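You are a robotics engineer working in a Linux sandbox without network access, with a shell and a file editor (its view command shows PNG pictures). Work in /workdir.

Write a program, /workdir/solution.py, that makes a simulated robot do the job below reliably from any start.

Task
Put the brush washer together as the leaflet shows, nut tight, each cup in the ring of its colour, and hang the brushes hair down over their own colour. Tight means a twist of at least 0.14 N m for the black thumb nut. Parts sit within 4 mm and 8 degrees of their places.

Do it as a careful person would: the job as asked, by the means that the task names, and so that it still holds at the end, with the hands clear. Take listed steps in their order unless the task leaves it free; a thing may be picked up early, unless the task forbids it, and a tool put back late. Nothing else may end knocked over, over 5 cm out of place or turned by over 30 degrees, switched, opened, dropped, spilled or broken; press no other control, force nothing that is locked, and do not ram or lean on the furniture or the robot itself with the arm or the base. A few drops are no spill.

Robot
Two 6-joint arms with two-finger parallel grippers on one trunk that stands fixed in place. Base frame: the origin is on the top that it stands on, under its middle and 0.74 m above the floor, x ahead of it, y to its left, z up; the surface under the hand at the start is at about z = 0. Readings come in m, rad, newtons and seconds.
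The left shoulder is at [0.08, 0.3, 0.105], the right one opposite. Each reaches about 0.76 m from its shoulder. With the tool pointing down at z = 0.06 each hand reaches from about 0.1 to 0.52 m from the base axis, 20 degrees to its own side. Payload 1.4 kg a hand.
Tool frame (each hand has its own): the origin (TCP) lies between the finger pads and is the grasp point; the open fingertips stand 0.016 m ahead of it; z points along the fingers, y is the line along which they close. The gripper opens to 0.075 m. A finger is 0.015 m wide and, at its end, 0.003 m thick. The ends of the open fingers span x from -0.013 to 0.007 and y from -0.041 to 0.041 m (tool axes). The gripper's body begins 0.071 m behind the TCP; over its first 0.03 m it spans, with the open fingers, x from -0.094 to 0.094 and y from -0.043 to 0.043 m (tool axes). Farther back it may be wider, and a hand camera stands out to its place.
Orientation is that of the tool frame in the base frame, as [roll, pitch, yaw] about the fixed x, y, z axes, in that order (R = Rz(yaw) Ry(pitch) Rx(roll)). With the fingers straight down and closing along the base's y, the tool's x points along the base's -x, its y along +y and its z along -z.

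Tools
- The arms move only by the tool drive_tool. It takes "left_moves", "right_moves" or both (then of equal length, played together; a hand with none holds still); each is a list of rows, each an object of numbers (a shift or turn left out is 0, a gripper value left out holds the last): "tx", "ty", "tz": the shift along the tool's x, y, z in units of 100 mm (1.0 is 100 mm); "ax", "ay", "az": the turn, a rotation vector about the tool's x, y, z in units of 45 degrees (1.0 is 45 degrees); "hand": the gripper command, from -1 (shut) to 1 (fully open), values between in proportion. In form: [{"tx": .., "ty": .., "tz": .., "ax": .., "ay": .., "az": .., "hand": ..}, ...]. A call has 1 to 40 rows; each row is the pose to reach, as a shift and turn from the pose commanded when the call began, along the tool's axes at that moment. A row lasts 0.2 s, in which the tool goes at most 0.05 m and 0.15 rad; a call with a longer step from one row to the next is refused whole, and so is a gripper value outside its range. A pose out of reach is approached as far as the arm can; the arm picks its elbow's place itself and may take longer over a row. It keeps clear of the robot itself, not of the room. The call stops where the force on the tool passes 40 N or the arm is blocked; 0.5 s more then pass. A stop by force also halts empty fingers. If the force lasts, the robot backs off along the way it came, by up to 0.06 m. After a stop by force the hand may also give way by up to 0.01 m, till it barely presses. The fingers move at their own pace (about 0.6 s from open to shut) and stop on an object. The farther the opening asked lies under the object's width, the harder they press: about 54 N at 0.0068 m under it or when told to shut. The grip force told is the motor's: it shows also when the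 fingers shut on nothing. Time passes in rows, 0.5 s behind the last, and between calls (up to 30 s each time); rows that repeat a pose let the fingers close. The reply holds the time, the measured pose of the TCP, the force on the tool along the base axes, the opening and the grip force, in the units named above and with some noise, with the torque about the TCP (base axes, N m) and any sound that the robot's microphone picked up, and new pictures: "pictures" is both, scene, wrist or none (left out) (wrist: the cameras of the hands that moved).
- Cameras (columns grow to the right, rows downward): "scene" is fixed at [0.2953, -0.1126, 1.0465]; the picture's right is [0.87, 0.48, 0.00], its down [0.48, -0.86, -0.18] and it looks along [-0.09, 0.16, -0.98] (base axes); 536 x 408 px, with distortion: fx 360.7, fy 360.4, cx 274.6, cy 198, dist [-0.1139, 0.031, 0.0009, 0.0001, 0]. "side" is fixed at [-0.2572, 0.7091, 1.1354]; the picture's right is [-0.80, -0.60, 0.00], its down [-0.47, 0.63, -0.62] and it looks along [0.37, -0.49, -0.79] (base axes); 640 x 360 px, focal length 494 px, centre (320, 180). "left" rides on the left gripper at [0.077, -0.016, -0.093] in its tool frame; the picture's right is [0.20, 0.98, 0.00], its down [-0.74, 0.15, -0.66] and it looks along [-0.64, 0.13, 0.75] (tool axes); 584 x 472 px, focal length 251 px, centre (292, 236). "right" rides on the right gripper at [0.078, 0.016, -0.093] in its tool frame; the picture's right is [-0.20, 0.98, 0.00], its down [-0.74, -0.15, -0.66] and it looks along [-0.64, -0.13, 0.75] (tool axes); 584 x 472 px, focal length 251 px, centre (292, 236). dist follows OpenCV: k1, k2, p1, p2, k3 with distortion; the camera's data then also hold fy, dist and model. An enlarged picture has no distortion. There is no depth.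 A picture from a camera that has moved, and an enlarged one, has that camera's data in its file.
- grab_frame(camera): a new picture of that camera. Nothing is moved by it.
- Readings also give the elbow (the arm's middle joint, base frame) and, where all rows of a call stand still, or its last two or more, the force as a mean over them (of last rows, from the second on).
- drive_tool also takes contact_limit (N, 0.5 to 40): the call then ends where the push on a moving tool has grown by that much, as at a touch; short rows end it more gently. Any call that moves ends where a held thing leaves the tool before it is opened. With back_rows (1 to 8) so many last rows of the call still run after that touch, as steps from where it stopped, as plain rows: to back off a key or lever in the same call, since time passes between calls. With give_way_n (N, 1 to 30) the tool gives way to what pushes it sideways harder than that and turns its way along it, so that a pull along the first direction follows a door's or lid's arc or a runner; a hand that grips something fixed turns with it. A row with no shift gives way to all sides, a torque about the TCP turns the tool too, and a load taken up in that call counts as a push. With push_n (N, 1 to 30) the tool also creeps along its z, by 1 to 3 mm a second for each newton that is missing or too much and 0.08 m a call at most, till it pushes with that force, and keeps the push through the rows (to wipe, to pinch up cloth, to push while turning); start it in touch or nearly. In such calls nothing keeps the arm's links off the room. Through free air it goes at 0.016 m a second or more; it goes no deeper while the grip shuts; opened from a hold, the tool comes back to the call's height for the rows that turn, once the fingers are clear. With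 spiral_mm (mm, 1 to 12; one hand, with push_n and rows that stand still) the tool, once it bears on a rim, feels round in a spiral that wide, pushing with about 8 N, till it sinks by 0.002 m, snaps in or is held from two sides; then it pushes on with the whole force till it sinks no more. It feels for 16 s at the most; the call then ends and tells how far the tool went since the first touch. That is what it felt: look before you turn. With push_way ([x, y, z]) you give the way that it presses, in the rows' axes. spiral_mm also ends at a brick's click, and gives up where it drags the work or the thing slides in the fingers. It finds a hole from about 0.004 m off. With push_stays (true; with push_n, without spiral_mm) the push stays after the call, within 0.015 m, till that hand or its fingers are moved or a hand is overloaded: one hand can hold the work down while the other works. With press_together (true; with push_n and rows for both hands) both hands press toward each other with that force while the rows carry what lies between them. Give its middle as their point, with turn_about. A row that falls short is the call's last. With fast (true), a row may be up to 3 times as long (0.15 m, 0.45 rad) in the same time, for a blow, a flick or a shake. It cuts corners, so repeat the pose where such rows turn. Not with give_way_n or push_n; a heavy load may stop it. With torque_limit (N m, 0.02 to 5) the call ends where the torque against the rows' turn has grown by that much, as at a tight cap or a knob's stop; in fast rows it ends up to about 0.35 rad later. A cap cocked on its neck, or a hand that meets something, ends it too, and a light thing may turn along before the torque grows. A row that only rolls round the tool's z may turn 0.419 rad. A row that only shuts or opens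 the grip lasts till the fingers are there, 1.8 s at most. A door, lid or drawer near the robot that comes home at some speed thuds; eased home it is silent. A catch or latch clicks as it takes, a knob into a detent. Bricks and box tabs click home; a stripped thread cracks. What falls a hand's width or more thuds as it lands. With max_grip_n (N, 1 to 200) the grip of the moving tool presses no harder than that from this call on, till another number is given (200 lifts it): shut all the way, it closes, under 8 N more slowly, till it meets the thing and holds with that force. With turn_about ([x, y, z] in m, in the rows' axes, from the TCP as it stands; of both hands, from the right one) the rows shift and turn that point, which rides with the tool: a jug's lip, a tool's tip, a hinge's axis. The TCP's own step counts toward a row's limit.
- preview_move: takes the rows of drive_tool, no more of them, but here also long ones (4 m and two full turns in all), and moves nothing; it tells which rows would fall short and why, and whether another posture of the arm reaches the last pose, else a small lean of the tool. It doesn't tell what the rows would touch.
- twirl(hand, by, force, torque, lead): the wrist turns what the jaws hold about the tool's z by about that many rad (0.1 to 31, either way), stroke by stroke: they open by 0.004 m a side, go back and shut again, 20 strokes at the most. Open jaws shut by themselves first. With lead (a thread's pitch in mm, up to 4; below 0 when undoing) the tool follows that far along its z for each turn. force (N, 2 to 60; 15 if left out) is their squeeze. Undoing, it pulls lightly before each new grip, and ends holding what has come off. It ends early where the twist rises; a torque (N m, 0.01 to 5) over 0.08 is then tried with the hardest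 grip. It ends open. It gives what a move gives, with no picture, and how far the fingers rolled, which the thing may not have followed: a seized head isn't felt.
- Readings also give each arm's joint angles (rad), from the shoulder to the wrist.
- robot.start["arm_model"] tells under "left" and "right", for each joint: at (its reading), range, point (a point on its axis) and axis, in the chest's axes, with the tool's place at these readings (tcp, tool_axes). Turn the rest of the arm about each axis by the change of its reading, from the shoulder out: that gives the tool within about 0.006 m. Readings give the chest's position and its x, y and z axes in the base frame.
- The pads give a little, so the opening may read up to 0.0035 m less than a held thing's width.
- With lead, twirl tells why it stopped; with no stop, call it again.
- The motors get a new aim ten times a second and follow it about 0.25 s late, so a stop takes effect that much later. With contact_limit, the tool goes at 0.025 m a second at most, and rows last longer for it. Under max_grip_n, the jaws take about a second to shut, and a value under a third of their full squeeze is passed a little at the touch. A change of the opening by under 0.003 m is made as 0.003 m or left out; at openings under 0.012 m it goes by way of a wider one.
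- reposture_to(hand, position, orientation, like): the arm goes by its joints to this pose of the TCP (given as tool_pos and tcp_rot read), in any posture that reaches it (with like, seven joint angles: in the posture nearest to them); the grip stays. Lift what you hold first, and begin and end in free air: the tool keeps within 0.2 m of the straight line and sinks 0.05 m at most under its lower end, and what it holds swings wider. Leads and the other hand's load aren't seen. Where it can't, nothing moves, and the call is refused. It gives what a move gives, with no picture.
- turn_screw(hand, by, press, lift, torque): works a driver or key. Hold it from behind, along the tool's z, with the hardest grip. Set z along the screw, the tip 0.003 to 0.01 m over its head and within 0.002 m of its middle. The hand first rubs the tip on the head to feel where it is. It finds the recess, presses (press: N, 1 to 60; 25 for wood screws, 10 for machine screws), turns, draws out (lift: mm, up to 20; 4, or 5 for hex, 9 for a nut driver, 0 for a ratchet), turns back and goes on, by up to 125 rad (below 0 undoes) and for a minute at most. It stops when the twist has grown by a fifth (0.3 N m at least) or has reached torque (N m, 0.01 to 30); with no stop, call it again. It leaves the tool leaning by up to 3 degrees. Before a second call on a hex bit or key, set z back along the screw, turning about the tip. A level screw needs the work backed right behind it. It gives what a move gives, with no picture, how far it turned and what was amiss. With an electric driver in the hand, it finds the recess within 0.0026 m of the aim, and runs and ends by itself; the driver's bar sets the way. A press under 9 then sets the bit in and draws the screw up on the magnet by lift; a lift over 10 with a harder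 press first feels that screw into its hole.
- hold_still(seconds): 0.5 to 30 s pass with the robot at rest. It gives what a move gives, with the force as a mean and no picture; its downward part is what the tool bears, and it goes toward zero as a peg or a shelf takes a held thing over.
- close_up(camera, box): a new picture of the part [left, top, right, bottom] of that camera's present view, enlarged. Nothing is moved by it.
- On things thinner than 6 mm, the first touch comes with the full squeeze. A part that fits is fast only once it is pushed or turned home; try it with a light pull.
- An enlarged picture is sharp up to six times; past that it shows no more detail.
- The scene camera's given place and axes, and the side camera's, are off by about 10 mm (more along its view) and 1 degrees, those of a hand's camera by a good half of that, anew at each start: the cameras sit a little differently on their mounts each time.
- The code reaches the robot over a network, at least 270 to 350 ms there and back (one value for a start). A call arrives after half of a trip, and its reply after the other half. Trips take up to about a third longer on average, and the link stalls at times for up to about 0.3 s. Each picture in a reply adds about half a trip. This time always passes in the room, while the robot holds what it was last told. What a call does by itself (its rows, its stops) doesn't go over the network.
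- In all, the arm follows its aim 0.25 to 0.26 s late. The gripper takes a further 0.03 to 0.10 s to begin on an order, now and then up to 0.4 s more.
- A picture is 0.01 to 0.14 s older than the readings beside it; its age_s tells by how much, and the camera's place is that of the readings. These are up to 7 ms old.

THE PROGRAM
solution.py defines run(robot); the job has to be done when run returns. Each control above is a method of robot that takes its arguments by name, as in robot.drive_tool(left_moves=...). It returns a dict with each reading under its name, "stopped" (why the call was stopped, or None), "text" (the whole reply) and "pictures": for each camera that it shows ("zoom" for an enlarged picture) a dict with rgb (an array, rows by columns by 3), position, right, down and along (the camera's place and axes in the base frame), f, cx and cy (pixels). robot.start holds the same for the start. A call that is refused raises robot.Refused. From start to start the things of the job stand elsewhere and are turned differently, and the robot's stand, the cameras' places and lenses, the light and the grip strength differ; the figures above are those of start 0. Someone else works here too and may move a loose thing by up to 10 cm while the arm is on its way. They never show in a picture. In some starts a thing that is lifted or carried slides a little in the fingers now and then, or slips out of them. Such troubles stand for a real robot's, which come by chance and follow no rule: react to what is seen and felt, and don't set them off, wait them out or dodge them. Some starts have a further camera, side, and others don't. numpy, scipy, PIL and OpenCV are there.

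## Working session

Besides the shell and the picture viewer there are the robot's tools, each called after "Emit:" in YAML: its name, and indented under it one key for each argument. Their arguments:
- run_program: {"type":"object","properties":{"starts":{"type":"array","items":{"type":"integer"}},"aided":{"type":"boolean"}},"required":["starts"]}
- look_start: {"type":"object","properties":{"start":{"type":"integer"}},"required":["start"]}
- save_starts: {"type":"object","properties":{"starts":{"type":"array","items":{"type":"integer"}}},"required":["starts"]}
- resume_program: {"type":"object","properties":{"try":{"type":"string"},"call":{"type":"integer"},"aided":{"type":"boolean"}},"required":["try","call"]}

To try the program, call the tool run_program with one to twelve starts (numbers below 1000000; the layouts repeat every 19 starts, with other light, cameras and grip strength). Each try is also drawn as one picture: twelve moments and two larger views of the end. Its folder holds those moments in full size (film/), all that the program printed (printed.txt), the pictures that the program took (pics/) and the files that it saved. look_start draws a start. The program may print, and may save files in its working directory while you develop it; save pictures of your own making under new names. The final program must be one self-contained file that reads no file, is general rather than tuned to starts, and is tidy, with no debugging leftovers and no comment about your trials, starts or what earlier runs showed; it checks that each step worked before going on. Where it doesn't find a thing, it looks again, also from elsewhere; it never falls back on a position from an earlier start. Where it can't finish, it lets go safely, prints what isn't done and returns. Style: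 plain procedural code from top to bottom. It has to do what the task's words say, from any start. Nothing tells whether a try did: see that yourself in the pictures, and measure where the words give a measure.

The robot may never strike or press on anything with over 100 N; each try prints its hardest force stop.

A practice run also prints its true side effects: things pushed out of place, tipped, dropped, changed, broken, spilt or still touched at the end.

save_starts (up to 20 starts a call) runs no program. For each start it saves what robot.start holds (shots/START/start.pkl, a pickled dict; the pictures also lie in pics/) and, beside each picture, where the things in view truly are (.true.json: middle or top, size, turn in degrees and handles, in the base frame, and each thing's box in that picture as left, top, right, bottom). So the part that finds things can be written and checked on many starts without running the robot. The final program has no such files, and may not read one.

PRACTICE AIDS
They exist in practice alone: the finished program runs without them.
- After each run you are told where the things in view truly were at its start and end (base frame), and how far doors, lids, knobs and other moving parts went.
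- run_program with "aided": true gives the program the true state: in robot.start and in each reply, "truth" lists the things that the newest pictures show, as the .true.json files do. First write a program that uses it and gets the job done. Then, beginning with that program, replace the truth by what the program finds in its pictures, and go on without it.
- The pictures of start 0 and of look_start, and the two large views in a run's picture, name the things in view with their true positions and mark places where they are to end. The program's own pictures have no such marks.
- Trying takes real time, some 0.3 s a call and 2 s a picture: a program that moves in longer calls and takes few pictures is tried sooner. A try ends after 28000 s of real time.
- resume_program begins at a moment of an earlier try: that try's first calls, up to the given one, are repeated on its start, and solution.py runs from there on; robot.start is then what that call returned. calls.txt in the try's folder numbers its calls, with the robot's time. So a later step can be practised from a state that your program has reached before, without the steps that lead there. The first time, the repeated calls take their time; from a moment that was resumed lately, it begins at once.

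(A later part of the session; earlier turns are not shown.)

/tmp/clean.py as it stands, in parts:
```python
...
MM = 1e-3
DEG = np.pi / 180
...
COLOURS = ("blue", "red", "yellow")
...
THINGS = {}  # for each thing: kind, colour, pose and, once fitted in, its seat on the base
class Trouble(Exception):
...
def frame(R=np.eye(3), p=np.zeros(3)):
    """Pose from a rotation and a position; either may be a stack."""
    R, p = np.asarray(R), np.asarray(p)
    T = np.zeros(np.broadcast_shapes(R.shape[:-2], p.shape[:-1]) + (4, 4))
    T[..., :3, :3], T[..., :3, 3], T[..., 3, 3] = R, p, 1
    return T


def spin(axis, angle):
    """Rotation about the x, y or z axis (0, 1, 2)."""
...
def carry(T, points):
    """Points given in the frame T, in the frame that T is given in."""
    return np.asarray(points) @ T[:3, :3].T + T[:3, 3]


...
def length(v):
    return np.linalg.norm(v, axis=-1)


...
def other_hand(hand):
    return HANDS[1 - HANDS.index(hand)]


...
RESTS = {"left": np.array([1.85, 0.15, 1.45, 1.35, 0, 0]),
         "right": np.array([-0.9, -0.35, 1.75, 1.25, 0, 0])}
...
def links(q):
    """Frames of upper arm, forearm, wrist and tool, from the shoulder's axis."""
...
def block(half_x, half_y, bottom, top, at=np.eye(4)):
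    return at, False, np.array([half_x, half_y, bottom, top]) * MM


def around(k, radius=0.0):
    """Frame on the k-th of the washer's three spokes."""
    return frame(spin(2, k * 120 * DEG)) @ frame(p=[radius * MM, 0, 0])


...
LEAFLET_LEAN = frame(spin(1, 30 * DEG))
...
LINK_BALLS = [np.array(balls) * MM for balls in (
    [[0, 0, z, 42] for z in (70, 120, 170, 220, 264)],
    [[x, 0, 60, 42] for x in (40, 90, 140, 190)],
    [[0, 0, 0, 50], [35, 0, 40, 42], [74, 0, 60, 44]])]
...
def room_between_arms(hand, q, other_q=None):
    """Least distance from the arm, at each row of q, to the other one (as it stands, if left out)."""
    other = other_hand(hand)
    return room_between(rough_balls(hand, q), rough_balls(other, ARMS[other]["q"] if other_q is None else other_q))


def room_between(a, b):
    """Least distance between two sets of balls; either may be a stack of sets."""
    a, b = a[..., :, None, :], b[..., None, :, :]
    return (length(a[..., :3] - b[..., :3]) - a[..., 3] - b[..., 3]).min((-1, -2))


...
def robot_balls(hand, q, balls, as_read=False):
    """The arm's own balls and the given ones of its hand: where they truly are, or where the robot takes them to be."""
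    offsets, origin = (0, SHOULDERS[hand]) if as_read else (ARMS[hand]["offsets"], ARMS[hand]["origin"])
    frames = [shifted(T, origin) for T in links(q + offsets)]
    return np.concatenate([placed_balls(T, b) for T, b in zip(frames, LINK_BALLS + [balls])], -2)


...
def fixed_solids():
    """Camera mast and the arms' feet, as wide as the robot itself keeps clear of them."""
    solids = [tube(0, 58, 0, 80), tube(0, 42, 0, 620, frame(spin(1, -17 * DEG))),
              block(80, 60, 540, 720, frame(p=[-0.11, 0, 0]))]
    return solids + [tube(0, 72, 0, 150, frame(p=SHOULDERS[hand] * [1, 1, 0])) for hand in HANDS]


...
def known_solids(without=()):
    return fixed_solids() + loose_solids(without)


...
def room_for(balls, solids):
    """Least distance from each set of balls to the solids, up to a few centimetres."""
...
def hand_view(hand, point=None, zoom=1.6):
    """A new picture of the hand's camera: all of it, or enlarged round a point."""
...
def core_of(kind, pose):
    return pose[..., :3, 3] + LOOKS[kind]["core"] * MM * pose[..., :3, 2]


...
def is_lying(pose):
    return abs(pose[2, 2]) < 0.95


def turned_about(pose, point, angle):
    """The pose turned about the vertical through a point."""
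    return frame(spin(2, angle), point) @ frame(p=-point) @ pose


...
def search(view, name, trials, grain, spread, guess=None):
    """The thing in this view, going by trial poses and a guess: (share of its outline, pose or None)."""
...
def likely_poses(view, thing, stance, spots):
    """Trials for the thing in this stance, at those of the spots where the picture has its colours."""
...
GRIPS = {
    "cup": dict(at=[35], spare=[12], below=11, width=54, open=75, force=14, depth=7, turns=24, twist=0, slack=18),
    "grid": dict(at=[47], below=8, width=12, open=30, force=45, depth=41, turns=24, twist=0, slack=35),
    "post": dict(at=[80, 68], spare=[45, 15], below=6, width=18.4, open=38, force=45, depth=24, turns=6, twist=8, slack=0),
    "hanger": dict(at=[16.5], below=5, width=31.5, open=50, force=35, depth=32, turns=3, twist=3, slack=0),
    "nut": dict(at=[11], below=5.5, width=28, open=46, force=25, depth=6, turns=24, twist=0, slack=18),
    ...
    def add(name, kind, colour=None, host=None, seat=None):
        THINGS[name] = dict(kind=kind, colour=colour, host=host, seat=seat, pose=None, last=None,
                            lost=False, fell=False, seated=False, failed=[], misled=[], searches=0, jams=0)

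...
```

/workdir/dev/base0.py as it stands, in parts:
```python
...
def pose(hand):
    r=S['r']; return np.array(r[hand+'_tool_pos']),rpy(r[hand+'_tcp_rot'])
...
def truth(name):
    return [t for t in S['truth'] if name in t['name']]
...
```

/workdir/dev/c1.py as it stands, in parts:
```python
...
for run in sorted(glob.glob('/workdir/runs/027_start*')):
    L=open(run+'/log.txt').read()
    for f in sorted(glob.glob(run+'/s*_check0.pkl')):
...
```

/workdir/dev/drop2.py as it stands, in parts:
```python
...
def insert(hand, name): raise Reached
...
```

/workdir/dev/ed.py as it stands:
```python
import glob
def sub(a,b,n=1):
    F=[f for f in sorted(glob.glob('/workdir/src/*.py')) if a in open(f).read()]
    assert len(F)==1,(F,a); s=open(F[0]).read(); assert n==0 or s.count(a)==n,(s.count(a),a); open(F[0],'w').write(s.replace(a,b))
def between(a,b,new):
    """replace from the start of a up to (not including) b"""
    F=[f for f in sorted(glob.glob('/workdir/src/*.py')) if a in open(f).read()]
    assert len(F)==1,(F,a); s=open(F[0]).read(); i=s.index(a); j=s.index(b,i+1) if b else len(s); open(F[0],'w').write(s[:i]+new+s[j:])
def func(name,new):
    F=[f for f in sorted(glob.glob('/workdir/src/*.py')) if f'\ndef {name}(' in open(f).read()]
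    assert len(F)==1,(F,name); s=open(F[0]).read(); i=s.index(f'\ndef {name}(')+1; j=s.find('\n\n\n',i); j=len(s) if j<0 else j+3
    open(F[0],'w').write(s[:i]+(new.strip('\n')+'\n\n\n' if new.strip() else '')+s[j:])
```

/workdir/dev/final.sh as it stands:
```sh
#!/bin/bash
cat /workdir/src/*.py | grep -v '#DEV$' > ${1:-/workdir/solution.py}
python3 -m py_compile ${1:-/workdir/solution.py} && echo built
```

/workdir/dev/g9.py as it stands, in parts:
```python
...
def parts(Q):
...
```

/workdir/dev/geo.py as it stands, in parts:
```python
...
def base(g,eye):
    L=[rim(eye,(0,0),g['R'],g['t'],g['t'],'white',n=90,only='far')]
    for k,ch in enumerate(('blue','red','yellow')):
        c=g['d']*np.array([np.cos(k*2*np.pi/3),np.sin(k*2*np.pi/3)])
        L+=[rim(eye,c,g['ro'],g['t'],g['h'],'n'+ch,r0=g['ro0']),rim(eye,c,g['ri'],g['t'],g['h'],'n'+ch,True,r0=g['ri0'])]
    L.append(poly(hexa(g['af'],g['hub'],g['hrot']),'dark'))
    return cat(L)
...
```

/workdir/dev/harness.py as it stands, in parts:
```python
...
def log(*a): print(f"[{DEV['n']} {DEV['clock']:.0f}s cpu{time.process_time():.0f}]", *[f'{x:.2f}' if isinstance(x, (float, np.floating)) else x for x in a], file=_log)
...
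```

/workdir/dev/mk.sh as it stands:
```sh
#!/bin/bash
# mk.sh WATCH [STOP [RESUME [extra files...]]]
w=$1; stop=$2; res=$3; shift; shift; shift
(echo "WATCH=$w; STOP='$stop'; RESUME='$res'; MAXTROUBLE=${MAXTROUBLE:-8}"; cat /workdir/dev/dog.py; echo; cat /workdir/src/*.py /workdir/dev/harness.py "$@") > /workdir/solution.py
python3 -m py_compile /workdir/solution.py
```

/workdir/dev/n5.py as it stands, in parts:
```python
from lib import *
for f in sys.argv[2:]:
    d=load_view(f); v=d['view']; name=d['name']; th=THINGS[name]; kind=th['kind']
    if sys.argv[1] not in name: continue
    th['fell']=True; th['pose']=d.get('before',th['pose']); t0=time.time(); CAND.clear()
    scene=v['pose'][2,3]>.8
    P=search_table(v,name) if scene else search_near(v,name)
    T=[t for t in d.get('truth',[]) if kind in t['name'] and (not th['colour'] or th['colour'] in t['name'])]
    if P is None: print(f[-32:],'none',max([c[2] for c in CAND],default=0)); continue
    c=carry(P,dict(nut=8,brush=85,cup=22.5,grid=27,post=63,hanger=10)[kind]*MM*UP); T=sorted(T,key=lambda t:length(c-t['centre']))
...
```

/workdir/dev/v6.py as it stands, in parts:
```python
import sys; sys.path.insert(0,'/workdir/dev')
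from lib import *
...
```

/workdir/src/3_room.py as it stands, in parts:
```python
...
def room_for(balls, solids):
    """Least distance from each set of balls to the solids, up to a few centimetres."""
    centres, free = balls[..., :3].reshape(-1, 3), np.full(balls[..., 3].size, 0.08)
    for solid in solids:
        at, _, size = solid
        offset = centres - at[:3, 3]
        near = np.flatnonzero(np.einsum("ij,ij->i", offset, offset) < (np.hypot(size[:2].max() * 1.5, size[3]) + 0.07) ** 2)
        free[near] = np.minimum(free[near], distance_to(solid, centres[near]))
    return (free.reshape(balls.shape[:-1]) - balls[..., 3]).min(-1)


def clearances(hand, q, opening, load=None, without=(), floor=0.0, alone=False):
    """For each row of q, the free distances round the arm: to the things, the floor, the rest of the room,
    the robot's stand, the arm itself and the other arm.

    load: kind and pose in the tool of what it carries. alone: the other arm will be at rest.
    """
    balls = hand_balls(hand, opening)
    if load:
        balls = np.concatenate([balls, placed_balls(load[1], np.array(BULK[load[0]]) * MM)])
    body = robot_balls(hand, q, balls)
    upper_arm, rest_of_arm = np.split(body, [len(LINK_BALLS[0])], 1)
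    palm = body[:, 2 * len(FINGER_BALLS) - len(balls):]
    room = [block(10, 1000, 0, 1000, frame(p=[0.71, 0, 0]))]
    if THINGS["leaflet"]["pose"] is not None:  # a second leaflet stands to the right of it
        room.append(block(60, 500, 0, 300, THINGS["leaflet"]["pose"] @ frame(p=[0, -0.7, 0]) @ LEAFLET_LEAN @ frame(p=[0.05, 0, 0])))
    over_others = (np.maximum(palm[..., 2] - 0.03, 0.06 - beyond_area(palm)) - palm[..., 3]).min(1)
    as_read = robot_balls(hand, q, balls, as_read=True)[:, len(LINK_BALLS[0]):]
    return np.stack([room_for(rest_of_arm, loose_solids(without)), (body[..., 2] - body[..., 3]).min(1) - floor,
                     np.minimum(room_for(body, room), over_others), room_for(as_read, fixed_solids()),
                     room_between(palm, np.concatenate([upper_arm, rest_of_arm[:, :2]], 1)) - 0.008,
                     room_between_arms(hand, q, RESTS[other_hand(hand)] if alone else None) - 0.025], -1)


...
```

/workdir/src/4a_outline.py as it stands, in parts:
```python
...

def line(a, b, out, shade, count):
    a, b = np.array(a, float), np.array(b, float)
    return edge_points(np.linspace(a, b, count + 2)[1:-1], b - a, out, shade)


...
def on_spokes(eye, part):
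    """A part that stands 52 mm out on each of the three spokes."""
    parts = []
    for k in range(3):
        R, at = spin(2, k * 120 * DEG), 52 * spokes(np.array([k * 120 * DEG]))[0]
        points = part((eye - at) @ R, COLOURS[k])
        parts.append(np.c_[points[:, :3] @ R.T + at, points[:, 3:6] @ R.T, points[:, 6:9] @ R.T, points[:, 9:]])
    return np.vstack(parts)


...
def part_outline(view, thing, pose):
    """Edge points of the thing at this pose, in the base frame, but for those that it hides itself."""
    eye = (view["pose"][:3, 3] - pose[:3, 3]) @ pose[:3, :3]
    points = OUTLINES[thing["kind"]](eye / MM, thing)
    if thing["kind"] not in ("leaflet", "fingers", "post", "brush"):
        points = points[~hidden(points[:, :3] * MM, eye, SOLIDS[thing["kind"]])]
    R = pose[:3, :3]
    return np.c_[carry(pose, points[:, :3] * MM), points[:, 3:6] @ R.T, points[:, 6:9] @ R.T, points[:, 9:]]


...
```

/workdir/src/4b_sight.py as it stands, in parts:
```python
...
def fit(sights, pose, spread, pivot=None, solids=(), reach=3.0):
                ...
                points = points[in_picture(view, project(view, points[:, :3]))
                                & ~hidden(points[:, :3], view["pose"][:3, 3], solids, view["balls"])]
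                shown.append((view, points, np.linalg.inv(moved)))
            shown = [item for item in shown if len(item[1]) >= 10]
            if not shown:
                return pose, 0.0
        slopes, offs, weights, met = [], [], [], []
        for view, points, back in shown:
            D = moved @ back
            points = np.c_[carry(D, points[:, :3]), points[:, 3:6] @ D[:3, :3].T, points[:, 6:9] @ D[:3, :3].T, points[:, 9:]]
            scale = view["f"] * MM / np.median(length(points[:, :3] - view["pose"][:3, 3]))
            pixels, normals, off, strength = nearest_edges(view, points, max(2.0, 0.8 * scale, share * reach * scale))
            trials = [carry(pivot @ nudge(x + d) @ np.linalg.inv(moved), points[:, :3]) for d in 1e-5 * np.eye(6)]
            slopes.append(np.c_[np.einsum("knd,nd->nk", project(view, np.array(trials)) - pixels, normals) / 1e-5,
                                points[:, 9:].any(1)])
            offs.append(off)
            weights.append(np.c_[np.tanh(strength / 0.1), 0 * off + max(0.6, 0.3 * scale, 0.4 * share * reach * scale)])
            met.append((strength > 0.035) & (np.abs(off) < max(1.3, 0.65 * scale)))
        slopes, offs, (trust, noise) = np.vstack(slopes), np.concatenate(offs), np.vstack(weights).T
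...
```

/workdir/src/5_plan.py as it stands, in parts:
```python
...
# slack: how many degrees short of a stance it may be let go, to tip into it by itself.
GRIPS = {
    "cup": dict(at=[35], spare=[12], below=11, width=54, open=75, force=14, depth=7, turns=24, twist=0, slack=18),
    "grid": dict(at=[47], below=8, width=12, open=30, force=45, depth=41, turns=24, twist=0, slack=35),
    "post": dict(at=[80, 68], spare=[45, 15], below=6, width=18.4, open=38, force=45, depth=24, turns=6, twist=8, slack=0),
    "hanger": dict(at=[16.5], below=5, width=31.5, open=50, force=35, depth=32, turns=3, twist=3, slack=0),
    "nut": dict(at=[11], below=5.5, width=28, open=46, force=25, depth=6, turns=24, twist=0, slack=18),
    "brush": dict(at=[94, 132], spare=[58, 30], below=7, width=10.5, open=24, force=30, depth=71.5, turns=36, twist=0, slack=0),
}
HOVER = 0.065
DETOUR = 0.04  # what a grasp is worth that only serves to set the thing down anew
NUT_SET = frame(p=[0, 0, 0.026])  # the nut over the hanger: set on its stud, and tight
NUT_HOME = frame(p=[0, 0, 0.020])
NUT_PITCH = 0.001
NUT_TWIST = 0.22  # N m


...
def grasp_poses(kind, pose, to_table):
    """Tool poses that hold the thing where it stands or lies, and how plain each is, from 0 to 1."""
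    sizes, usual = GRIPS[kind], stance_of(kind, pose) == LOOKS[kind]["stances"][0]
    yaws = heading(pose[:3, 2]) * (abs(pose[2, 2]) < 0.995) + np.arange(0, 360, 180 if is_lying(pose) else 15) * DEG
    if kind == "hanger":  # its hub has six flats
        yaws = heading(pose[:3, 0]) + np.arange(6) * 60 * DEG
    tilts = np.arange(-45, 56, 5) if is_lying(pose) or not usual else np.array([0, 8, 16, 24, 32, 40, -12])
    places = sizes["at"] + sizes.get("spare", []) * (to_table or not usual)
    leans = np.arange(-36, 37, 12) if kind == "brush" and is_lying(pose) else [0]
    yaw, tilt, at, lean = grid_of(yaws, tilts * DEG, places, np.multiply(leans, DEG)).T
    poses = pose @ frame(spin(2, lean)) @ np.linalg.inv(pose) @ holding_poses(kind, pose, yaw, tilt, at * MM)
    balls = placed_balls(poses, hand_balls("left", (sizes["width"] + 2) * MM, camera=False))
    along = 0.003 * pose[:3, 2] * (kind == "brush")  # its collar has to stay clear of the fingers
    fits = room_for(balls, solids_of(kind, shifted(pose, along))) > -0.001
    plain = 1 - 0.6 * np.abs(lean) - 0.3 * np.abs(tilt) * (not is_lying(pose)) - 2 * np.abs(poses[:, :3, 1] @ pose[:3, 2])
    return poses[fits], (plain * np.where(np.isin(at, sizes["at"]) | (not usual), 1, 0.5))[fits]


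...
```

```bash
cd /workdir; export OMP_NUM_THREADS=1; cat > /tmp/e.py <<'E'
import sys; sys.path.insert(0,'/workdir/dev')
from ed import *
sub('''    as_read = robot_balls(hand, q, balls, as_read=True)[:, len(LINK_BALLS[0]):]
''','''    as_read = robot_balls(hand, q, balls, as_read=True)[:, len(LINK_BALLS[0]):]
    wrist_ahead = links(q * [0, 1, 1, 1, 1, 1])[2][:, 0] @ [0.074, 0, 0, 1]  # over the shoulder it would swing round
    from_itself = np.minimum(room_between(palm, np.concatenate([upper_arm, rest_of_arm[:, :2]], 1)), wrist_ahead - 0.01)
''')
sub('''room_for(as_read, fixed_solids()),
                     room_between(palm, np.concatenate([upper_arm, rest_of_arm[:, :2]], 1)) - 0.008,
''','''room_for(as_read, fixed_solids()), from_itself - 0.008,
''')
E
python3 /tmp/e.py; grep -H "SLIP" runs/02[2-9]_*/log.txt runs/03[12]_*/log.txt | sed 's/runs\///; s/\/log.txt//' | cut -c1-100; ls -d runs/02[2-9]_* runs/03[12]_* | wc -l; cat dev/drop2.py
```

```text
026_start4:[233 582s cpu64] SLIP grid for the red cup [437.2 192.8  49. ]
027_start18:[52 128s cpu22] SLIP blue cup [366.5  10.4  69.4]
027_start24:[223 512s cpu43] SLIP post [415.2 156.5  55.1]
027_start9:[59 141s cpu21] SLIP blue cup [ 268.4 -121.8   97.3]
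029_start13:[74 154s cpu33] SLIP blue cup [182.7   4.3  88. ]
029_start13:[118 256s cpu40] SLIP red cup [248.8 141.3  89.3]
029_start13:[219 498s cpu74] SLIP grid for the red cup [237.9   9.2  97.1]
029_start13:[291 641s cpu84] SLIP post [377.  127.  100.9]
029_start20:[58 149s cpu27] SLIP blue cup [342.9  72.   65.7]
029_start20:[106 261s cpu33] SLIP red cup [379.2  55.4  83.8]
029_start20:[118 294s cpu35] SLIP red cup [389.6  32.2  66.9]
029_start20:[220 494s cpu52] SLIP grid for the red cup [249.4 -32.4  97.7]
029_start20:[305 672s cpu69] SLIP post [414.9 112.7  93.1]
029_start20:[351 768s cpu76] SLIP hanger [506.1 329.1  64.1]
029_start20:[365 802s cpu78] SLIP hanger [393.9 190.  146.2]
029_start20:[406 882s cpu83] SLIP nut [387.8  44.2 137.7]
029_start20:[514 1169s cpu91] SLIP first blue brush [427.8 304.   90.6]
029_start20:[681 1528s cpu136] SLIP second red brush [259.   57.7 239.2]
029_start23:[57 154s cpu29] SLIP blue cup [256.8  22.4  77.2]
029_start23:[107 272s cpu37] SLIP red cup [270.7  50.1  93.2]
029_start23:[219 532s cpu63] SLIP grid for the red cup [ 289.2 -129.4   92.7]
029_start23:[283 676s cpu72] SLIP post [274.1  46.1  93.7]
029_start23:[343 827s cpu87] SLIP hanger [347.9  73.6 167.9]
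029_start23:[400 952s cpu94] SLIP nut [ 468.2 -123.4   84.2]
029_start25:[72 183s cpu33] SLIP blue cup [357.6  76.1  72.9]
029_start25:[119 294s cpu40] SLIP red cup [377.7 -21.   89.6]
029_start25:[235 511s cpu61] SLIP grid for the red cup [311.9  51.   85. ]
029_start25:[307 670s cpu78] SLIP post [380.  175.3  97.6]
029_start25:[363 807s cpu93] SLIP hanger [547.7 247.3 177.2]
029_start25:[431 921s cpu99] SLIP nut [396.   77.7 155.6]
029_start29:[57 144s cpu27] SLIP blue cup [245.5  62.2  79.2]
029_start29:[77 182s cpu33] SLIP blue cup [162.4 -48.9 106. ]
029_start29:[115 268s cpu51] SLIP blue cup [152.1  52.9  95.9]
029_start29:[131 302s cpu53] SLIP blue cup [146.3  40.   64.4]
029_start29:[179 411s cpu59] SLIP red cup [399.3 191.7  78.3]
029_start29:[289 648s cpu88] SLIP grid for the red cup [320.6  52.2  95.8]
029_start29:[384 854s cpu109] SLIP post [476.7 205.3 104.3]
029_start29:[444 981s cpu125] SLIP hanger [473.8 238.7 172.8]
029_start29:[500 1087s cpu132] SLIP nut [155.2 195.5  96.6]
029_start9:[57 145s cpu28] SLIP blue cup [285.6 -97.6  99. ]
029_start9:[107 277s cpu37] SLIP red cup [331.1  -5.9 107.6]
029_start9:[201 480s cpu49] SLIP grid for the red cup [148.6  53.8  87.5]
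029_start9:[268 636s cpu60] SLIP post [365.9 103.1 104.4]
029_start9:[324 771s cpu75] SLIP hanger [533.7 182.1 184.7]
029_start9:[366 862s cpu80] SLIP nut [422.5 -33.6 139.1]
031_start103:[65 166s cpu33] SLIP blue cup [376.2  47.9  40.4]
031_start105:[54 135s cpu24] SLIP blue cup [306.5 124.5  96.7]
031_start106:[206 412s cpu46] SLIP post [442.9 193.   75.3]
031_start108:[156 346s cpu37] SLIP grid for the red cup [ 222.6 -163.6   65. ]
031_start108:[514 1225s cpu118] SLIP second red brush [299.7 249.1 104.3]
031_start111:[112 270s cpu36] SLIP yellow cup [224.  550.1 139.9]
031_start111:[210 462s cpu53] SLIP grid for the yellow cup [ 275.3 -100.5   90. ]
032_start115:[55 149s cpu36] SLIP blue cup [330.2  91.3  82.9]
58


# ---- practice only: take things, let them fall, take them again
_rng = np.random.default_rng(int(time.time()) % 100000)
def seat_of(name):
    thing = THINGS[name]
    return (THINGS['base']['pose'] if thing['host'] == 'base' else seat_of(thing['host'])) @ thing['seat']
class Reached(Exception): pass
def insert(hand, name): raise Reached
def assemble():
    for name, times in (('nut', 3), ('first blue brush', 2), ('post', 2), ('first red brush', 1), ('second yellow brush', 1), ('hanger', 1)):
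        for k in range(times + 1):
            t0 = DEV['clock']
            try:
                for n in range(10):
                    dev_mark(f'fit in the {name}'); attempt(name, take_step, fit_in, name)
                log('RESULT', name, k, 'GAVE UP'); THINGS[name]['pose'] = THINGS[name]['pose'] if not holder_of(name) else None
                if holder_of(name): lower_and_let_go(holder_of(name), name)
                break
            except Reached: pass
            hand = holder_of(name); arm = ARMS[hand]; held = tool_pose(hand) @ arm['grip']
            log('RESULT', name, k, 'ok after', n, 'tries', DEV['clock'] - t0, 's', dev_true(name, held), 'mytilt', np.arccos(held[2, 2].clip(-1, 1)) / DEG)
            THINGS[name]['jams'] = 0
            if k == times:
                attempt(name, lay_down, hand, name)
                if holder_of(name): lower_and_let_go(hand, name)
                break
            try:
                if name == 'nut' or k:
                    goal = tool_pose(hand) @ nudge(np.r_[0, 0, 0, _rng.normal(0, 0.2, 3)])
                    goal = shifted(goal, [*_rng.normal(0, 0.01, 2), _rng.uniform(0.01, 0.04)])
                    q = joints_for(hand, goal)
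                    if joint_room(q) > 0 and present_clearances(hand, q[None]).min() > 0.01: slide(hand, goal)
                follow(hand, straight_line(hand, tool_pose(hand), shifted(tool_pose(hand), _rng.normal(0, 0.012, 3) * [1, 1, 0])), min(WIDEST, arm['width'] + 0.012))
            except Trouble as e: log('no move', e); set_fingers(hand, min(WIDEST, arm['width'] + 0.012))
            take_readings(CELL['robot'].hold_still(seconds=0.5)); set_fingers(hand, 0, 20)
            attempt(name, check_hold, hand)
```

```bash
cd /workdir; cat src/1_head.py; dev/final.sh /tmp/clean.py; python3 -m pyflakes /tmp/clean.py 2>&1 | head; python3 - <<'E'
import ast,re,collections
s=open('/tmp/clean.py').read(); t=ast.parse(s)
names=collections.Counter(n.id for n in ast.walk(t) if isinstance(n,ast.Name) and isinstance(n.ctx,ast.Load))
for n in t.body:
    if isinstance(n,ast.FunctionDef):
        if not names[n.name]: print('unused def',n.name)
        loads={m.id for m in ast.walk(n) if isinstance(m,ast.Name) and isinstance(m.ctx,ast.Load)}
        st={m.id for m in ast.walk(n) if isinstance(m,ast.Name) and isinstance(m.ctx,ast.Store)}|{a.arg for m in ast.walk(n) if isinstance(m,(ast.FunctionDef,ast.Lambda)) for a in m.args.args}
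        u=[x for x in st-loads if x!='_']
        if u: print('unused in',n.name,u)
    if isinstance(n,ast.Assign):
        for x in n.targets:
            if isinstance(x,ast.Name) and not names[x.id]: print('unused const',x.id)
keys=collections.Counter(re.findall(r'\["([a-z_ ]+)"\]',s)); print([k for k,v in keys.items() if v==1])
print('long',[(i+1,len(l)) for i,l in enumerate(s.split('\n')) if len(l)>120])
print('blank3',[m.start() for m in re.finditer(r'\n\n\n\n',s)])
E
```

```text
"""Put the brush washer together and hang the brushes.

Things are found by fitting their outlines to pictures: first with the scene
camera, then from close by with a hand's camera. Each arm is calibrated on its
own fingers and on the washer's base. Lengths are in m and angles in rad,
except in the tables of shapes, which are in mm. Poses are 4 x 4 matrices.
"""
import cv2
import numpy as np
from scipy.optimize import least_squares
from scipy.spatial import ConvexHull
from scipy.spatial.transform import Rotation

MM = 1e-3
DEG = np.pi / 180
UP = np.array([0.0, 0.0, 1.0])
HANDS = ("left", "right")
COLOURS = ("blue", "red", "yellow")

CELL = {}    # the robot, its scene camera and the random numbers of the planner
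ARMS = {}    # for each hand: calibration, joint angles, opening and what it holds
THINGS = {}  # for each thing: kind, colour, pose and, once fitted in, its seat on the base


class Trouble(Exception):
    """A step did not work as planned."""


# ---------------------------------------------------------------- geometry

def frame(R=np.eye(3), p=np.zeros(3)):
    """Pose from a rotation and a position; either may be a stack."""
    R, p = np.asarray(R), np.asarray(p)
    T = np.zeros(np.broadcast_shapes(R.shape[:-2], p.shape[:-1]) + (4, 4))
    T[..., :3, :3], T[..., :3, 3], T[..., 3, 3] = R, p, 1
    return T


def spin(axis, angle):
    """Rotation about the x, y or z axis (0, 1, 2)."""
    i, j = (axis + 1) % 3, (axis + 2) % 3
    R = np.zeros(np.shape(angle) + (3, 3))
    R[..., axis, axis] = 1
    R[..., i, i] = R[..., j, j] = np.cos(angle)
    R[..., j, i], R[..., i, j] = np.sin(angle), -np.sin(angle)
    return R


def nudge(x):
    """Pose from a shift and a rotation vector."""
    x = np.asarray(x, float)
    return frame(Rotation.from_rotvec(x[..., 3:]).as_matrix(), x[..., :3])


def gap(A, B):
    """Shift and rotation vector that lead from pose A to pose B, in A's axes."""
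    D = np.linalg.inv(A) @ B
    return np.concatenate([D[..., :3, 3], Rotation.from_matrix(D[..., :3, :3]).as_rotvec()], -1)


def carry(T, points):
    """Points given in the frame T, in the frame that T is given in."""
    return np.asarray(points) @ T[:3, :3].T + T[:3, 3]


def shifted(T, shift):
    return frame(p=shift) @ T


def raised(tool, height):
    """The tool's pose moved upward, square to the line along which the fingers close."""
    across = tool[..., :3, 1]
    return shifted(tool, height * unit(UP - across * across[..., 2:]))


def pointing_down(yaw, tilt):
    """Tool axes with the fingers down, tilted away from the hand's camera."""
    return spin(2, yaw) @ np.diag([-1.0, 1.0, -1.0]) @ spin(1, -np.asarray(tilt))


def length(v):
    return np.linalg.norm(v, axis=-1)


def heading(v):
    return np.arctan2(v[..., 1], v[..., 0])


def unit(v):
    return v / length(v)[..., None]


def other_hand(hand):
    return HANDS[1 - HANDS.index(hand)]


def grid_of(*axes):
    """All combinations of the given values, one to a row."""
    return np.stack(np.meshgrid(*axes, indexing="ij"), -1).reshape(-1, len(axes))


built
python3.13: No module named pyflakes
['text', 'aim_known', 'post', 'opening', 'right', 'down', 'along', 'position', 'cx', 'cy', 'core', 'shade', 'red', 'yellow', 'below', 'slack', 'last', 'twist']
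long [(197, 121), (314, 124), (409, 122), (434, 124), (453, 133), (459, 123), (800, 124), (847, 123), (966, 126), (1075, 121), (1200, 130), (1234, 124), (1300, 123), (1303, 128), (1336, 122), (1935, 121), (1947, 122), (2121, 122)]
blank3 []
```

```bash
cd /workdir; python3 - <<'E'
import json,glob,re,numpy as np
for r in sorted(glob.glob('runs/032_*')):
    L=open(r+'/log.txt').read()
    n0=int(re.findall(r'\[(\d+) .*turned',L)[-1])
    T=[json.loads(l) for l in open(r+'/truth.txt')]
    seq=[]
    for n,ts in T:
        nut=[t for t in ts if 'nut' in t['name']]; base=[t for t in ts if 'base' in t['name']]; h=[t for t in ts if 'hanger' in t['name']]
        if n>=n0 and nut and base and h:
            v=(round((nut[0]['yaw']-base[0]['yaw'])%360),round((h[0]['yaw']-base[0]['yaw']+60)%120-60))
            if not seq or seq[-1]!=v: seq.append(v)
    last={}
    for n,ts in T:
        for t in ts: last[(t['name'],tuple(np.round(np.array(t['centre'])*50)))]=(n,t)
    end=[t for n,t in last.values() if n>T[-1][0]-12]
    print(r[-8:],'nut/hanger yaw',seq[:8],'max tilt',max(t['tilt'] for t in end), [l.split('] ',1)[1][:60] for l in L.split('\n') if ' stroke ' in l][-2:])
print(T[-1][1][0])
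E
```

```text
start112 nut/hanger yaw [(313, -7), (313, -6), (313, -2), (313, -1), (313, 0), (313, 1), (313, 2), (314, 2)] max tilt 1 ['stroke 0 21 stopped in row 3 (left hand): the torque grew by', 'stroke 1 21 stopped in row 4 (left hand): the torque grew by']
start113 nut/hanger yaw [(111, -6), (111, -3), (111, -2), (112, -2), (112, -1), (112, 0), (112, 1), (113, 1)] max tilt 1 ['stroke 1 26 stopped in row 3 (left hand): the torque grew by', 'stroke 0 26 stopped in row 3 (left hand): the torque grew by']
start114 nut/hanger yaw [(140, -8), (140, -3), (140, -1), (140, 0), (141, 1), (141, 2), (142, 3), (142, 4)] max tilt 1 ['stroke 2 26 stopped in row 5 (left hand): the torque grew by', 'stroke 2 26 stopped in row 4 (left hand): the torque grew by']
start115 nut/hanger yaw [(228, -6), (228, -8), (228, -5), (229, -3), (229, -1), (229, 0), (229, -1), (230, 0)] max tilt 1 ['stroke 2 26 stopped in row 4 (left hand): the torque grew by', 'stroke 3 26 stopped in row 6 (left hand): the torque grew by']
start116 nut/hanger yaw [(354, -5), (354, -6), (354, -7), (354, -5), (354, -4), (355, -3), (357, -1), (357, -2)] max tilt 1 ['stroke 1 26 stopped in row 4 (left hand): the torque grew by', 'stroke 2 26 stopped in row 4 (left hand): the torque grew by']
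start117 nut/hanger yaw [(34, -6), (34, -3), (34, -2), (34, -1), (35, 0), (35, 1), (36, 3), (36, 2)] max tilt 1 ['stroke 2 26 stopped in row 4 (left hand): the torque grew by', 'stroke 2 26 stopped in row 4 (left hand): the torque grew by']
start118 nut/hanger yaw [(286, -4), (286, -3), (286, -2), (287, 0), (287, 1), (287, 0), (288, 0), (287, -1)] max tilt 2 ['stroke 0 26 stopped in row 3 (left hand): the torque grew by', 'stroke 1 26 stopped in row 3 (left hand): the torque grew by']
start119 nut/hanger yaw [(282, -6), (282, -7), (282, -4), (282, -2), (283, -1), (283, 1), (283, 0), (284, 1)] max tilt 2 ['stroke 0 26 stopped in row 3 (left hand): the torque grew by', 'stroke 1 26 stopped in row 3 (left hand): the torque grew by']
start120 nut/hanger yaw [(77, -7), (77, -6), (77, -5), (77, -4), (77, -3), (79, -1), (80, 1), (80, 0)] max tilt 1 ['stroke 1 26 stopped in row 3 (left hand): the torque grew by', 'stroke 3 26 stopped in row 6 (left hand): the torque grew by']
start121 nut/hanger yaw [(359, -7), (359, -8), (359, -9), (359, -5), (359, -4), (359, -5), (0, -5), (0, -4)] max tilt 2 ['stroke 2 26 stopped in row 5 (left hand): the torque grew by', 'stroke 1 26 stopped in row 3 (left hand): the torque grew by']
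start122 nut/hanger yaw [(76, -5), (76, -3), (76, -2), (76, -1), (77, 0), (79, 1), (78, 0), (79, 0)] max tilt 1 ['stroke 2 26 stopped in row 4 (left hand): the torque grew by', 'stroke 0 26 stopped in row 3 (left hand): the torque grew by']
start123 nut/hanger yaw [(316, -7), (316, -3), (316, -2), (316, -3), (318, 1), (318, 0), (318, -1), (319, -1)] max tilt 1 ['stroke 2 26 stopped in row 4 (left hand): the torque grew by', 'stroke 2 26 stopped in row 4 (left hand): the torque grew by']
{'name': 'brush washer base', 'centre': [0.299, 0.055, 0.018], 'size': [0.184, 0.184, 0.036], 'yaw': -94.0, 'tilt': 0, 'foot_top_z': [0.0, 0.036]}
```

```bash
cd /workdir; python3 - <<'E'
import json,glob,re,numpy as np
for r in sorted(glob.glob('runs/032_*')):
    L=open(r+'/log.txt').read()
    n0=int(re.findall(r'\[(\d+) .*turned',L)[-1])
    T=[json.loads(l) for l in open(r+'/truth.txt')]
    seq=[]
    for n,ts in T:
        nut=[t for t in ts if 'nut' in t['name']]; base=[t for t in ts if 'base' in t['name']]; h=[t for t in ts if 'hanger' in t['name']]; p=[t for t in ts if 'post' in t['name']]
        if n>=n0 and nut and base and h and p:
            v=(round((nut[0]['yaw']-p[0]['yaw'])%360),round((p[0]['yaw']-base[0]['yaw']+30)%60-30),round((h[0]['yaw']-p[0]['yaw']+30)%60-30))
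            if not seq or seq[-1]!=v: seq.append(v)
    print(r[-3:],'nut-post, post-base, hanger-post',seq[:3],'...',seq[-2:],'nut-post range',min(s[0] for s in seq),max(s[0] for s in seq))
E
grep " stroke " runs/032_start114/log.txt | cut -c1-260 | tail -6
```

```text
112 nut-post, post-base, hanger-post [(194, -1, -6), (194, -1, -5), (194, -1, -1)] ... [(195, 0, 0), (194, 0, 0)] nut-post range 194 195
113 nut-post, post-base, hanger-post [(355, -4, -2), (355, -4, 1), (355, -4, 2)] ... [(354, 0, -1), (355, 0, 0)] nut-post range 354 355
114 nut-post, post-base, hanger-post [(143, -3, -5), (143, -3, 0), (143, -3, 2)] ... [(143, 0, -1), (144, 0, 0)] nut-post range 143 144
115 nut-post, post-base, hanger-post [(230, -2, -4), (229, -1, -7), (229, -1, -4)] ... [(230, 0, -1), (230, 0, 1)] nut-post range 229 230
116 nut-post, post-base, hanger-post [(238, -4, -1), (238, -4, -2), (238, -4, -3)] ... [(238, 0, -2), (239, 0, -2)] nut-post range 238 239
117 nut-post, post-base, hanger-post [(278, -4, -2), (277, -3, 0), (277, -3, 1)] ... [(278, 0, 0), (277, 1, -1)] nut-post range 277 278
118 nut-post, post-base, hanger-post [(108, -2, -2), (108, -2, -1), (108, -2, 0)] ... [(108, 1, 1), (108, 1, 0)] nut-post range 108 109
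119 nut-post, post-base, hanger-post [(104, -2, -4), (103, -1, -6), (103, -1, -3)] ... [(103, 0, -1), (104, -1, 0)] nut-post range 103 104
120 nut-post, post-base, hanger-post [(320, -3, -4), (320, -3, -3), (320, -3, -2)] ... [(320, 0, -2), (320, 0, -1)] nut-post range 320 321
121 nut-post, post-base, hanger-post [(243, -4, -3), (243, -4, -4), (243, -4, -5)] ... [(243, 0, -1), (242, 0, -1)] nut-post range 242 243
122 nut-post, post-base, hanger-post [(319, -3, -2), (319, -3, 0), (318, -2, -1)] ... [(319, -1, 0), (319, 0, -1)] nut-post range 318 319
123 nut-post, post-base, hanger-post [(199, -3, -4), (199, -3, 0), (199, -3, 1)] ... [(199, 0, -1), (199, 0, -2)] nut-post range 198 199
[343 758s cpu86] stroke 25 26 None [-0.5  0.1  0.8] [ 0.8 -2.5  1.3] [-1.2 -4.1 -1.6]
[347 772s cpu86] stroke 25 26 None [-0.8 -0.4  0.5] [ 1.2 -1.7  0.9] [-0.8 -4.3 -1.6]
[351 785s cpu86] stroke 25 26 None [-0.7  0.   1.1] [-1.  -0.4  0.7] [-1.  -4.3 -2.9]
[355 798s cpu86] stroke 18 26 stopped in row 20 (left hand): the torque grew by the amount asked; the commanded pose is now the measured one [0.2 0.  0.3] [0.2 0.1 0.5] [-0.5 -3.5 -2.7]
[360 808s cpu86] stroke 2 26 stopped in row 5 (left hand): the torque grew by the amount asked; the commanded pose is now the measured one [-0.3 -0.2  0. ] [0.8 0.1 0.3] [ 1.  -1.  -1.5]
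[365 816s cpu86] stroke 2 26 stopped in row 4 (left hand): the torque grew by the amount asked; the commanded pose is now the measured one [ 0.  -0.3  0.4] [ 0.4 -0.5  0.8] [ 1.7 -0.7 -2. ]
```

```bash
cd /workdir; ls dev; cat dev/drop.py 2>/dev/null; awk 'length>120 && !/#DEV/ {print FILENAME": "FNR": "$0}' src/*.py
```

```text
base0.py
c1.py
cal008.pkl
dog.py
drop.py
drop2.py
e1.py
e2.py
e3.py
e4.py
e5.py
e6.py
ed.py
f1.py
f2.py
final.sh
g1.py
g2.py
g3.py
g4.py
g5.py
g6.py
g7.py
g8.py
g9.py
geo.py
h1.py
h2.py
h3.py
h4.py
h5.py
harness.py
kin.py
lg.sh
lib.py
mk.sh
mock.py
mont.py
moved.py
n1.py
n2.py
n3.py
n4.py
n5.py
n6.py
p1.py
p2.py
p3.py
p4.py
p5.py
p6.py
p7.py
p8.py
p9.py
q1.py
r1.py
r2.py
rp.py
t1.py
tl.py
v1.py
v2.py
v3.py
v4.py
v5.py
v6.py
v7.py
v8.py
v9.py
w1.py
w2.py
w3.py


# ---- practice only: open the fingers in the middle of a carry, to exercise the recovery
DROPS = globals().get('DROPS') or ['blue cup', 'red cup', 'grid for the red cup', 'post', 'hanger', 'nut', 'first blue brush', 'second red brush']
_follow, _travel = follow, travel
_rng = np.random.default_rng(int(time.time()) % 100000)
def travel(hand, goal, opening=None):
    DEV['travelling'] = hand
    try: return _travel(hand, goal, opening)
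    finally: DEV['travelling'] = None
def follow(hand, path, opening=None, **limits):
    name = ARMS[hand]['holds']
    if DEV.get('travelling') == hand and name in DROPS and len(path) > 8:
        DROPS.remove(name)
        k = int(_rng.uniform(0.1, 0.6) * len(path))
        _follow(hand, path[:max(k, 1)])
        _follow(hand, path[k:k + 3], min(WIDEST, ARMS[hand]['width'] + 0.012))
        log('DROPPED', name, (tool_pose(hand) @ ARMS[hand]['grip'])[:3, 3] / MM)
        take_readings(CELL['robot'].hold_still(seconds=0.5))
        set_fingers(hand, 0, 20)
        return 'the held thing left the tool'
    return _follow(hand, path, opening, **limits)
_steps_left = steps_left
def steps_left(): return [s for s in _steps_left() if s[2] not in DEV.setdefault('skip', [])]
_dev_trouble = dev_trouble
def dev_trouble(name, trouble):
    _dev_trouble(name, trouble)
    DEV.setdefault('bad', []).append(name)
    if name in THINGS and DEV['bad'].count(name) >= 6:
        if THINGS[name]['kind'] not in ('cup', 'grid', 'brush'): raise SystemError('gave up ' + name)
        DEV['skip'] += [name, 'grid for the ' + name]; log('SKIP', name)
        if holder_of(name): lower_and_let_go(holder_of(name), name)
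        THINGS[name]['pose'] = None
src/2_arm.py: 97:         if reply["stopped"] or "out of reach" in reply["text"] or length(behind[:3]) > 0.03 or length(behind[3:]) > 0.08:
src/3_room.py: 47: ROUGH_HAND = np.array([[-44, 0, -166, 44], [-44, 0, -120, 44], [-65, 0, -70, 50], [-15, 0, -70, 54], [-8, 0, -15, 48]]) * MM
src/3_room.py: 142:     return known_solids([other for other, thing in THINGS.items() if other == name or name == "base" and thing["seated"]])
src/3_room.py: 167:         near = np.flatnonzero(np.einsum("ij,ij->i", offset, offset) < (np.hypot(size[:2].max() * 1.5, size[3]) + 0.07) ** 2)
src/3_room.py: 186:         room.append(block(60, 500, 0, 300, THINGS["leaflet"]["pose"] @ frame(p=[0, -0.7, 0]) @ LEAFLET_LEAN @ frame(p=[0.05, 0, 0])))
src/3_room.py: 192:                      np.minimum(room_for(body, room), over_others), room_for(as_read, fixed_solids()), from_itself - 0.008,
src/4b_sight.py: 9:     return dict(size=np.array(picture["rgb"].shape[1::-1]), f=picture["f"], centre=np.array([picture["cx"], picture["cy"]]))
src/4b_sight.py: 56:     return hand_view(hand, carry(lens["pose"], ray), np.clip((lens["size"] / (1.25 * (high - low) + 20)).min(), 1.1, most))
src/4b_sight.py: 175:             points = np.c_[carry(D, points[:, :3]), points[:, 3:6] @ D[:3, :3].T, points[:, 6:9] @ D[:3, :3].T, points[:, 9:]]
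src/4c_find.py: 91:         return np.percentile(np.abs(hues).max(1), 75) < 0.3 and np.percentile(length(np.diff(colours, axis=0)), 75) < 0.2
src/4c_find.py: 217:         found.append(search(view, name, likely_poses(view, thing, slope, spots), 0.003, [6, 6, height, lean, lean, 6 * oriented]))
src/4c_find.py: 251:         trials = [(turned_about(guess, core_of(kind, guess), turn * DEG), shifts) for turn in [0] + [-4, 4] * int(oriented)]
src/5_plan.py: 12:     "post": dict(at=[80, 68], spare=[45, 15], below=6, width=18.4, open=38, force=45, depth=24, turns=6, twist=8, slack=0),
src/5_plan.py: 15:     "brush": dict(at=[94, 132], spare=[58, 30], below=7, width=10.5, open=24, force=30, depth=71.5, turns=36, twist=0, slack=0),
src/5_plan.py: 48:     plain = 1 - 0.6 * np.abs(lean) - 0.3 * np.abs(tilt) * (not is_lying(pose)) - 2 * np.abs(poses[:, :3, 1] @ pose[:3, 2])
src/6_job.py: 373:         if length(off[:2]) < 0.002 * allowed and abs(off[2]) < 0.005 * allowed and length(off[3:]) < 2.5 * DEG * allowed:
src/6_job.py: 385:     tries = [(spin(2, 2.4 * k)[:, 0] * 0.7 * (k + 1.5) ** 0.5 * MM, (k % 3 - 1) * 2.5 * DEG * (GRIPS[kind]["turns"] < 10))
src/6_job.py: 566:             add(f"{which} {colour} brush", "brush", colour, "hanger", around(k, 52) @ frame(p=[0, side * 0.015, -0.0615]))
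```

```bash
cd /workdir; export OMP_NUM_THREADS=1; cat > /tmp/e.py <<'E'
import sys; sys.path.insert(0,'/workdir/dev')
from ed import *
sub('''        if reply["stopped"] or "out of reach" in reply["text"] or length(behind[:3]) > 0.03 or length(behind[3:]) > 0.08:
''','''        short = "out of reach" in reply["text"] or length(behind[:3]) > 0.03 or length(behind[3:]) > 0.08
        if reply["stopped"] or short:
''')
sub('''[-65, 0, -70, 50], [-15, 0, -70, 54], [-8, 0, -15, 48]]) * MM''','''[-65, 0, -70, 50], [-15, 0, -70, 54],
                       [-8, 0, -15, 48]]) * MM''')
sub('''    return known_solids([other for other, thing in THINGS.items() if other == name or name == "base" and thing["seated"]])''',
'''    return known_solids([name] + [other for other, thing in THINGS.items() if name == "base" and thing["seated"]])''')
sub('''        offset = centres - at[:3, 3]
        near = np.flatnonzero(np.einsum("ij,ij->i", offset, offset) < (np.hypot(size[:2].max() * 1.5, size[3]) + 0.07) ** 2)
''','''        offset, reach = centres - at[:3, 3], np.hypot(size[:2].max() * 1.5, size[3]) + 0.07
        near = np.flatnonzero(np.einsum("ij,ij->i", offset, offset) < reach ** 2)
''')
sub('''        room.append(block(60, 500, 0, 300, THINGS["leaflet"]["pose"] @ frame(p=[0, -0.7, 0]) @ LEAFLET_LEAN @ frame(p=[0.05, 0, 0])))
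''','''        beside = THINGS["leaflet"]["pose"] @ frame(p=[0, -0.7, 0]) @ LEAFLET_LEAN
        room.append(block(60, 500, 0, 300, beside @ frame(p=[0.05, 0, 0])))
''')
sub('''room_for(as_read, fixed_solids()), from_itself - 0.008,
                     room_between_arms(hand, q, RESTS[other_hand(hand)] if alone else None) - 0.025], -1)''','''room_for(as_read, fixed_solids()),
                     from_itself - 0.008,
                     room_between_arms(hand, q, RESTS[other_hand(hand)] if alone else None) - 0.025], -1)''')
sub('''f=picture["f"], centre=np.array([picture["cx"], picture["cy"]]))''','''f=picture["f"],
                centre=np.array([picture["cx"], picture["cy"]]))''')
sub('''    return hand_view(hand, carry(lens["pose"], ray), np.clip((lens["size"] / (1.25 * (high - low) + 20)).min(), 1.1, most))''',
'''    zoom = (lens["size"] / (1.25 * (high - low) + 20)).min()
    return hand_view(hand, carry(lens["pose"], ray), np.clip(zoom, 1.1, most))''')
sub('''            D = moved @ back
            points = np.c_[carry(D, points[:, :3]), points[:, 3:6] @ D[:3, :3].T, points[:, 6:9] @ D[:3, :3].T, points[:, 9:]]
''','''            points = carry_edges(moved @ back, points)
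''')
sub('''def line(a, b, out, shade, count):''','''def carry_edges(T, points):
    R = T[:3, :3]
    return np.c_[carry(T, points[:, :3]), points[:, 3:6] @ R.T, points[:, 6:9] @ R.T, points[:, 9:]]


def line(a, b, out, shade, count):''')
sub('''        points = part((eye - at) @ R, COLOURS[k])
        parts.append(np.c_[points[:, :3] @ R.T + at, points[:, 3:6] @ R.T, points[:, 6:9] @ R.T, points[:, 9:]])
''','''        parts.append(carry_edges(frame(R, at), part((eye - at) @ R, COLOURS[k])))
''')
sub('''    R = pose[:3, :3]
    return np.c_[carry(pose, points[:, :3] * MM), points[:, 3:6] @ R.T, points[:, 6:9] @ R.T, points[:, 9:]]
''','''    return carry_edges(pose, np.c_[points[:, :3] * MM, points[:, 3:]])
''')
sub('''        return np.percentile(np.abs(hues).max(1), 75) < 0.3 and np.percentile(length(np.diff(colours, axis=0)), 75) < 0.2
''','''        tint, flecks = np.abs(hues).max(1), length(np.diff(colours, axis=0))
        return np.percentile(tint, 75) < 0.3 and np.percentile(flecks, 75) < 0.2
''')
sub('''        found.append(search(view, name, likely_poses(view, thing, slope, spots), 0.003, [6, 6, height, lean, lean, 6 * oriented]))
''','''        trials = likely_poses(view, thing, slope, spots)
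        found.append(search(view, name, trials, 0.003, [6, 6, height, lean, lean, 6 * oriented]))
''')
sub('''        trials = [(turned_about(guess, core_of(kind, guess), turn * DEG), shifts) for turn in [0] + [-4, 4] * int(oriented)]
''','''        trials = [(turned_about(guess, core_of(kind, guess), turn * DEG), shifts)
                  for turn in ([0, -4, 4] if oriented else [0])]
''')
between('''GRIPS = {
''','HOVER = ','''GRIPS = {
    "cup": dict(at=[35], spare=[12], below=11, width=54, open=75, force=14,
                depth=7, turns=24, twist=0, slack=18),
    "grid": dict(at=[47], spare=[], below=8, width=12, open=30, force=45,
                 depth=41, turns=24, twist=0, slack=35),
    "post": dict(at=[80, 68], spare=[45, 15], below=6, width=18.4, open=38, force=45,
                 depth=24, turns=6, twist=8, slack=0),
    "hanger": dict(at=[16.5], spare=[], below=5, width=31.5, open=50, force=35,
                   depth=32, turns=3, twist=3, slack=0),
    "nut": dict(at=[11], spare=[], below=5.5, width=28, open=46, force=25,
                depth=6, turns=24, twist=0, slack=18),
    "brush": dict(at=[94, 132], spare=[58, 30], below=7, width=10.5, open=24, force=30,
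                  depth=71.5, turns=36, twist=0, slack=0),
}
''')
sub('sizes.get("spare", []) *','sizes["spare"] *')
sub('''    plain = 1 - 0.6 * np.abs(lean) - 0.3 * np.abs(tilt) * (not is_lying(pose)) - 2 * np.abs(poses[:, :3, 1] @ pose[:3, 2])
''','''    askew = np.abs(poses[:, :3, 1] @ pose[:3, 2])
    plain = 1 - 0.6 * np.abs(lean) - 0.3 * np.abs(tilt) * (not is_lying(pose)) - 2 * askew
''')
sub('''        if length(off[:2]) < 0.002 * allowed and abs(off[2]) < 0.005 * allowed and length(off[3:]) < 2.5 * DEG * allowed:
''','''        if max(length(off[:2]) / 0.002, abs(off[2]) / 0.005, length(off[3:]) / (2.5 * DEG)) < allowed:
''')
sub('''    tries = [(spin(2, 2.4 * k)[:, 0] * 0.7 * (k + 1.5) ** 0.5 * MM, (k % 3 - 1) * 2.5 * DEG * (GRIPS[kind]["turns"] < 10))
             for k in range(14)]
''','''    wiggle = 2.5 * DEG * (GRIPS[kind]["turns"] < 10)
    tries = [(spin(2, 2.4 * k)[:, 0] * 0.7 * (k + 1.5) ** 0.5 * MM, (k % 3 - 1) * wiggle) for k in range(14)]
''')
sub('''            add(f"{which} {colour} brush", "brush", colour, "hanger", around(k, 52) @ frame(p=[0, side * 0.015, -0.0615]))
''','''            seat = around(k, 52) @ frame(p=[0, side * 0.015, -0.0615])
            add(f"{which} {colour} brush", "brush", colour, "hanger", seat)
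''')
E
python3 /tmp/e.py; awk 'length>120 && !/#DEV/ {print FILENAME": "FNR": "$0}' src/*.py; cd dev; timeout 200 python3 v5.py ../runs/031_start10[34]/s0013_survey.pkl;  timeout 100 python3 n5.py post ../runs/031_start106/s0228_seen.pkl; cd ..; echo "DROPS=['yellow cup','grid for the blue cup','post','hanger','nut','second blue brush','first red brush','second yellow brush']" > /tmp/dr.py; MAXTROUBLE=60 dev/mk.sh 5400 "" "" /tmp/dr.py dev/drop.py; rm -rf /tmp/src_033; cp -r src /tmp/src_033
```

```text
../runs/031_start103/s0013_survey.pkl ['post 2 [0.8, 0.56, 0.8, 0.52]']
../runs/031_start104/s0013_survey.pkl ['post 3 [0.92]']
runs/031_start106/s0228_seen.pkl hand  share 0.84 tilt 91 az -88 [525.53 148.79   8.97] (90, array([ 0.53, -0.21,  0.97])) 1.3s
```

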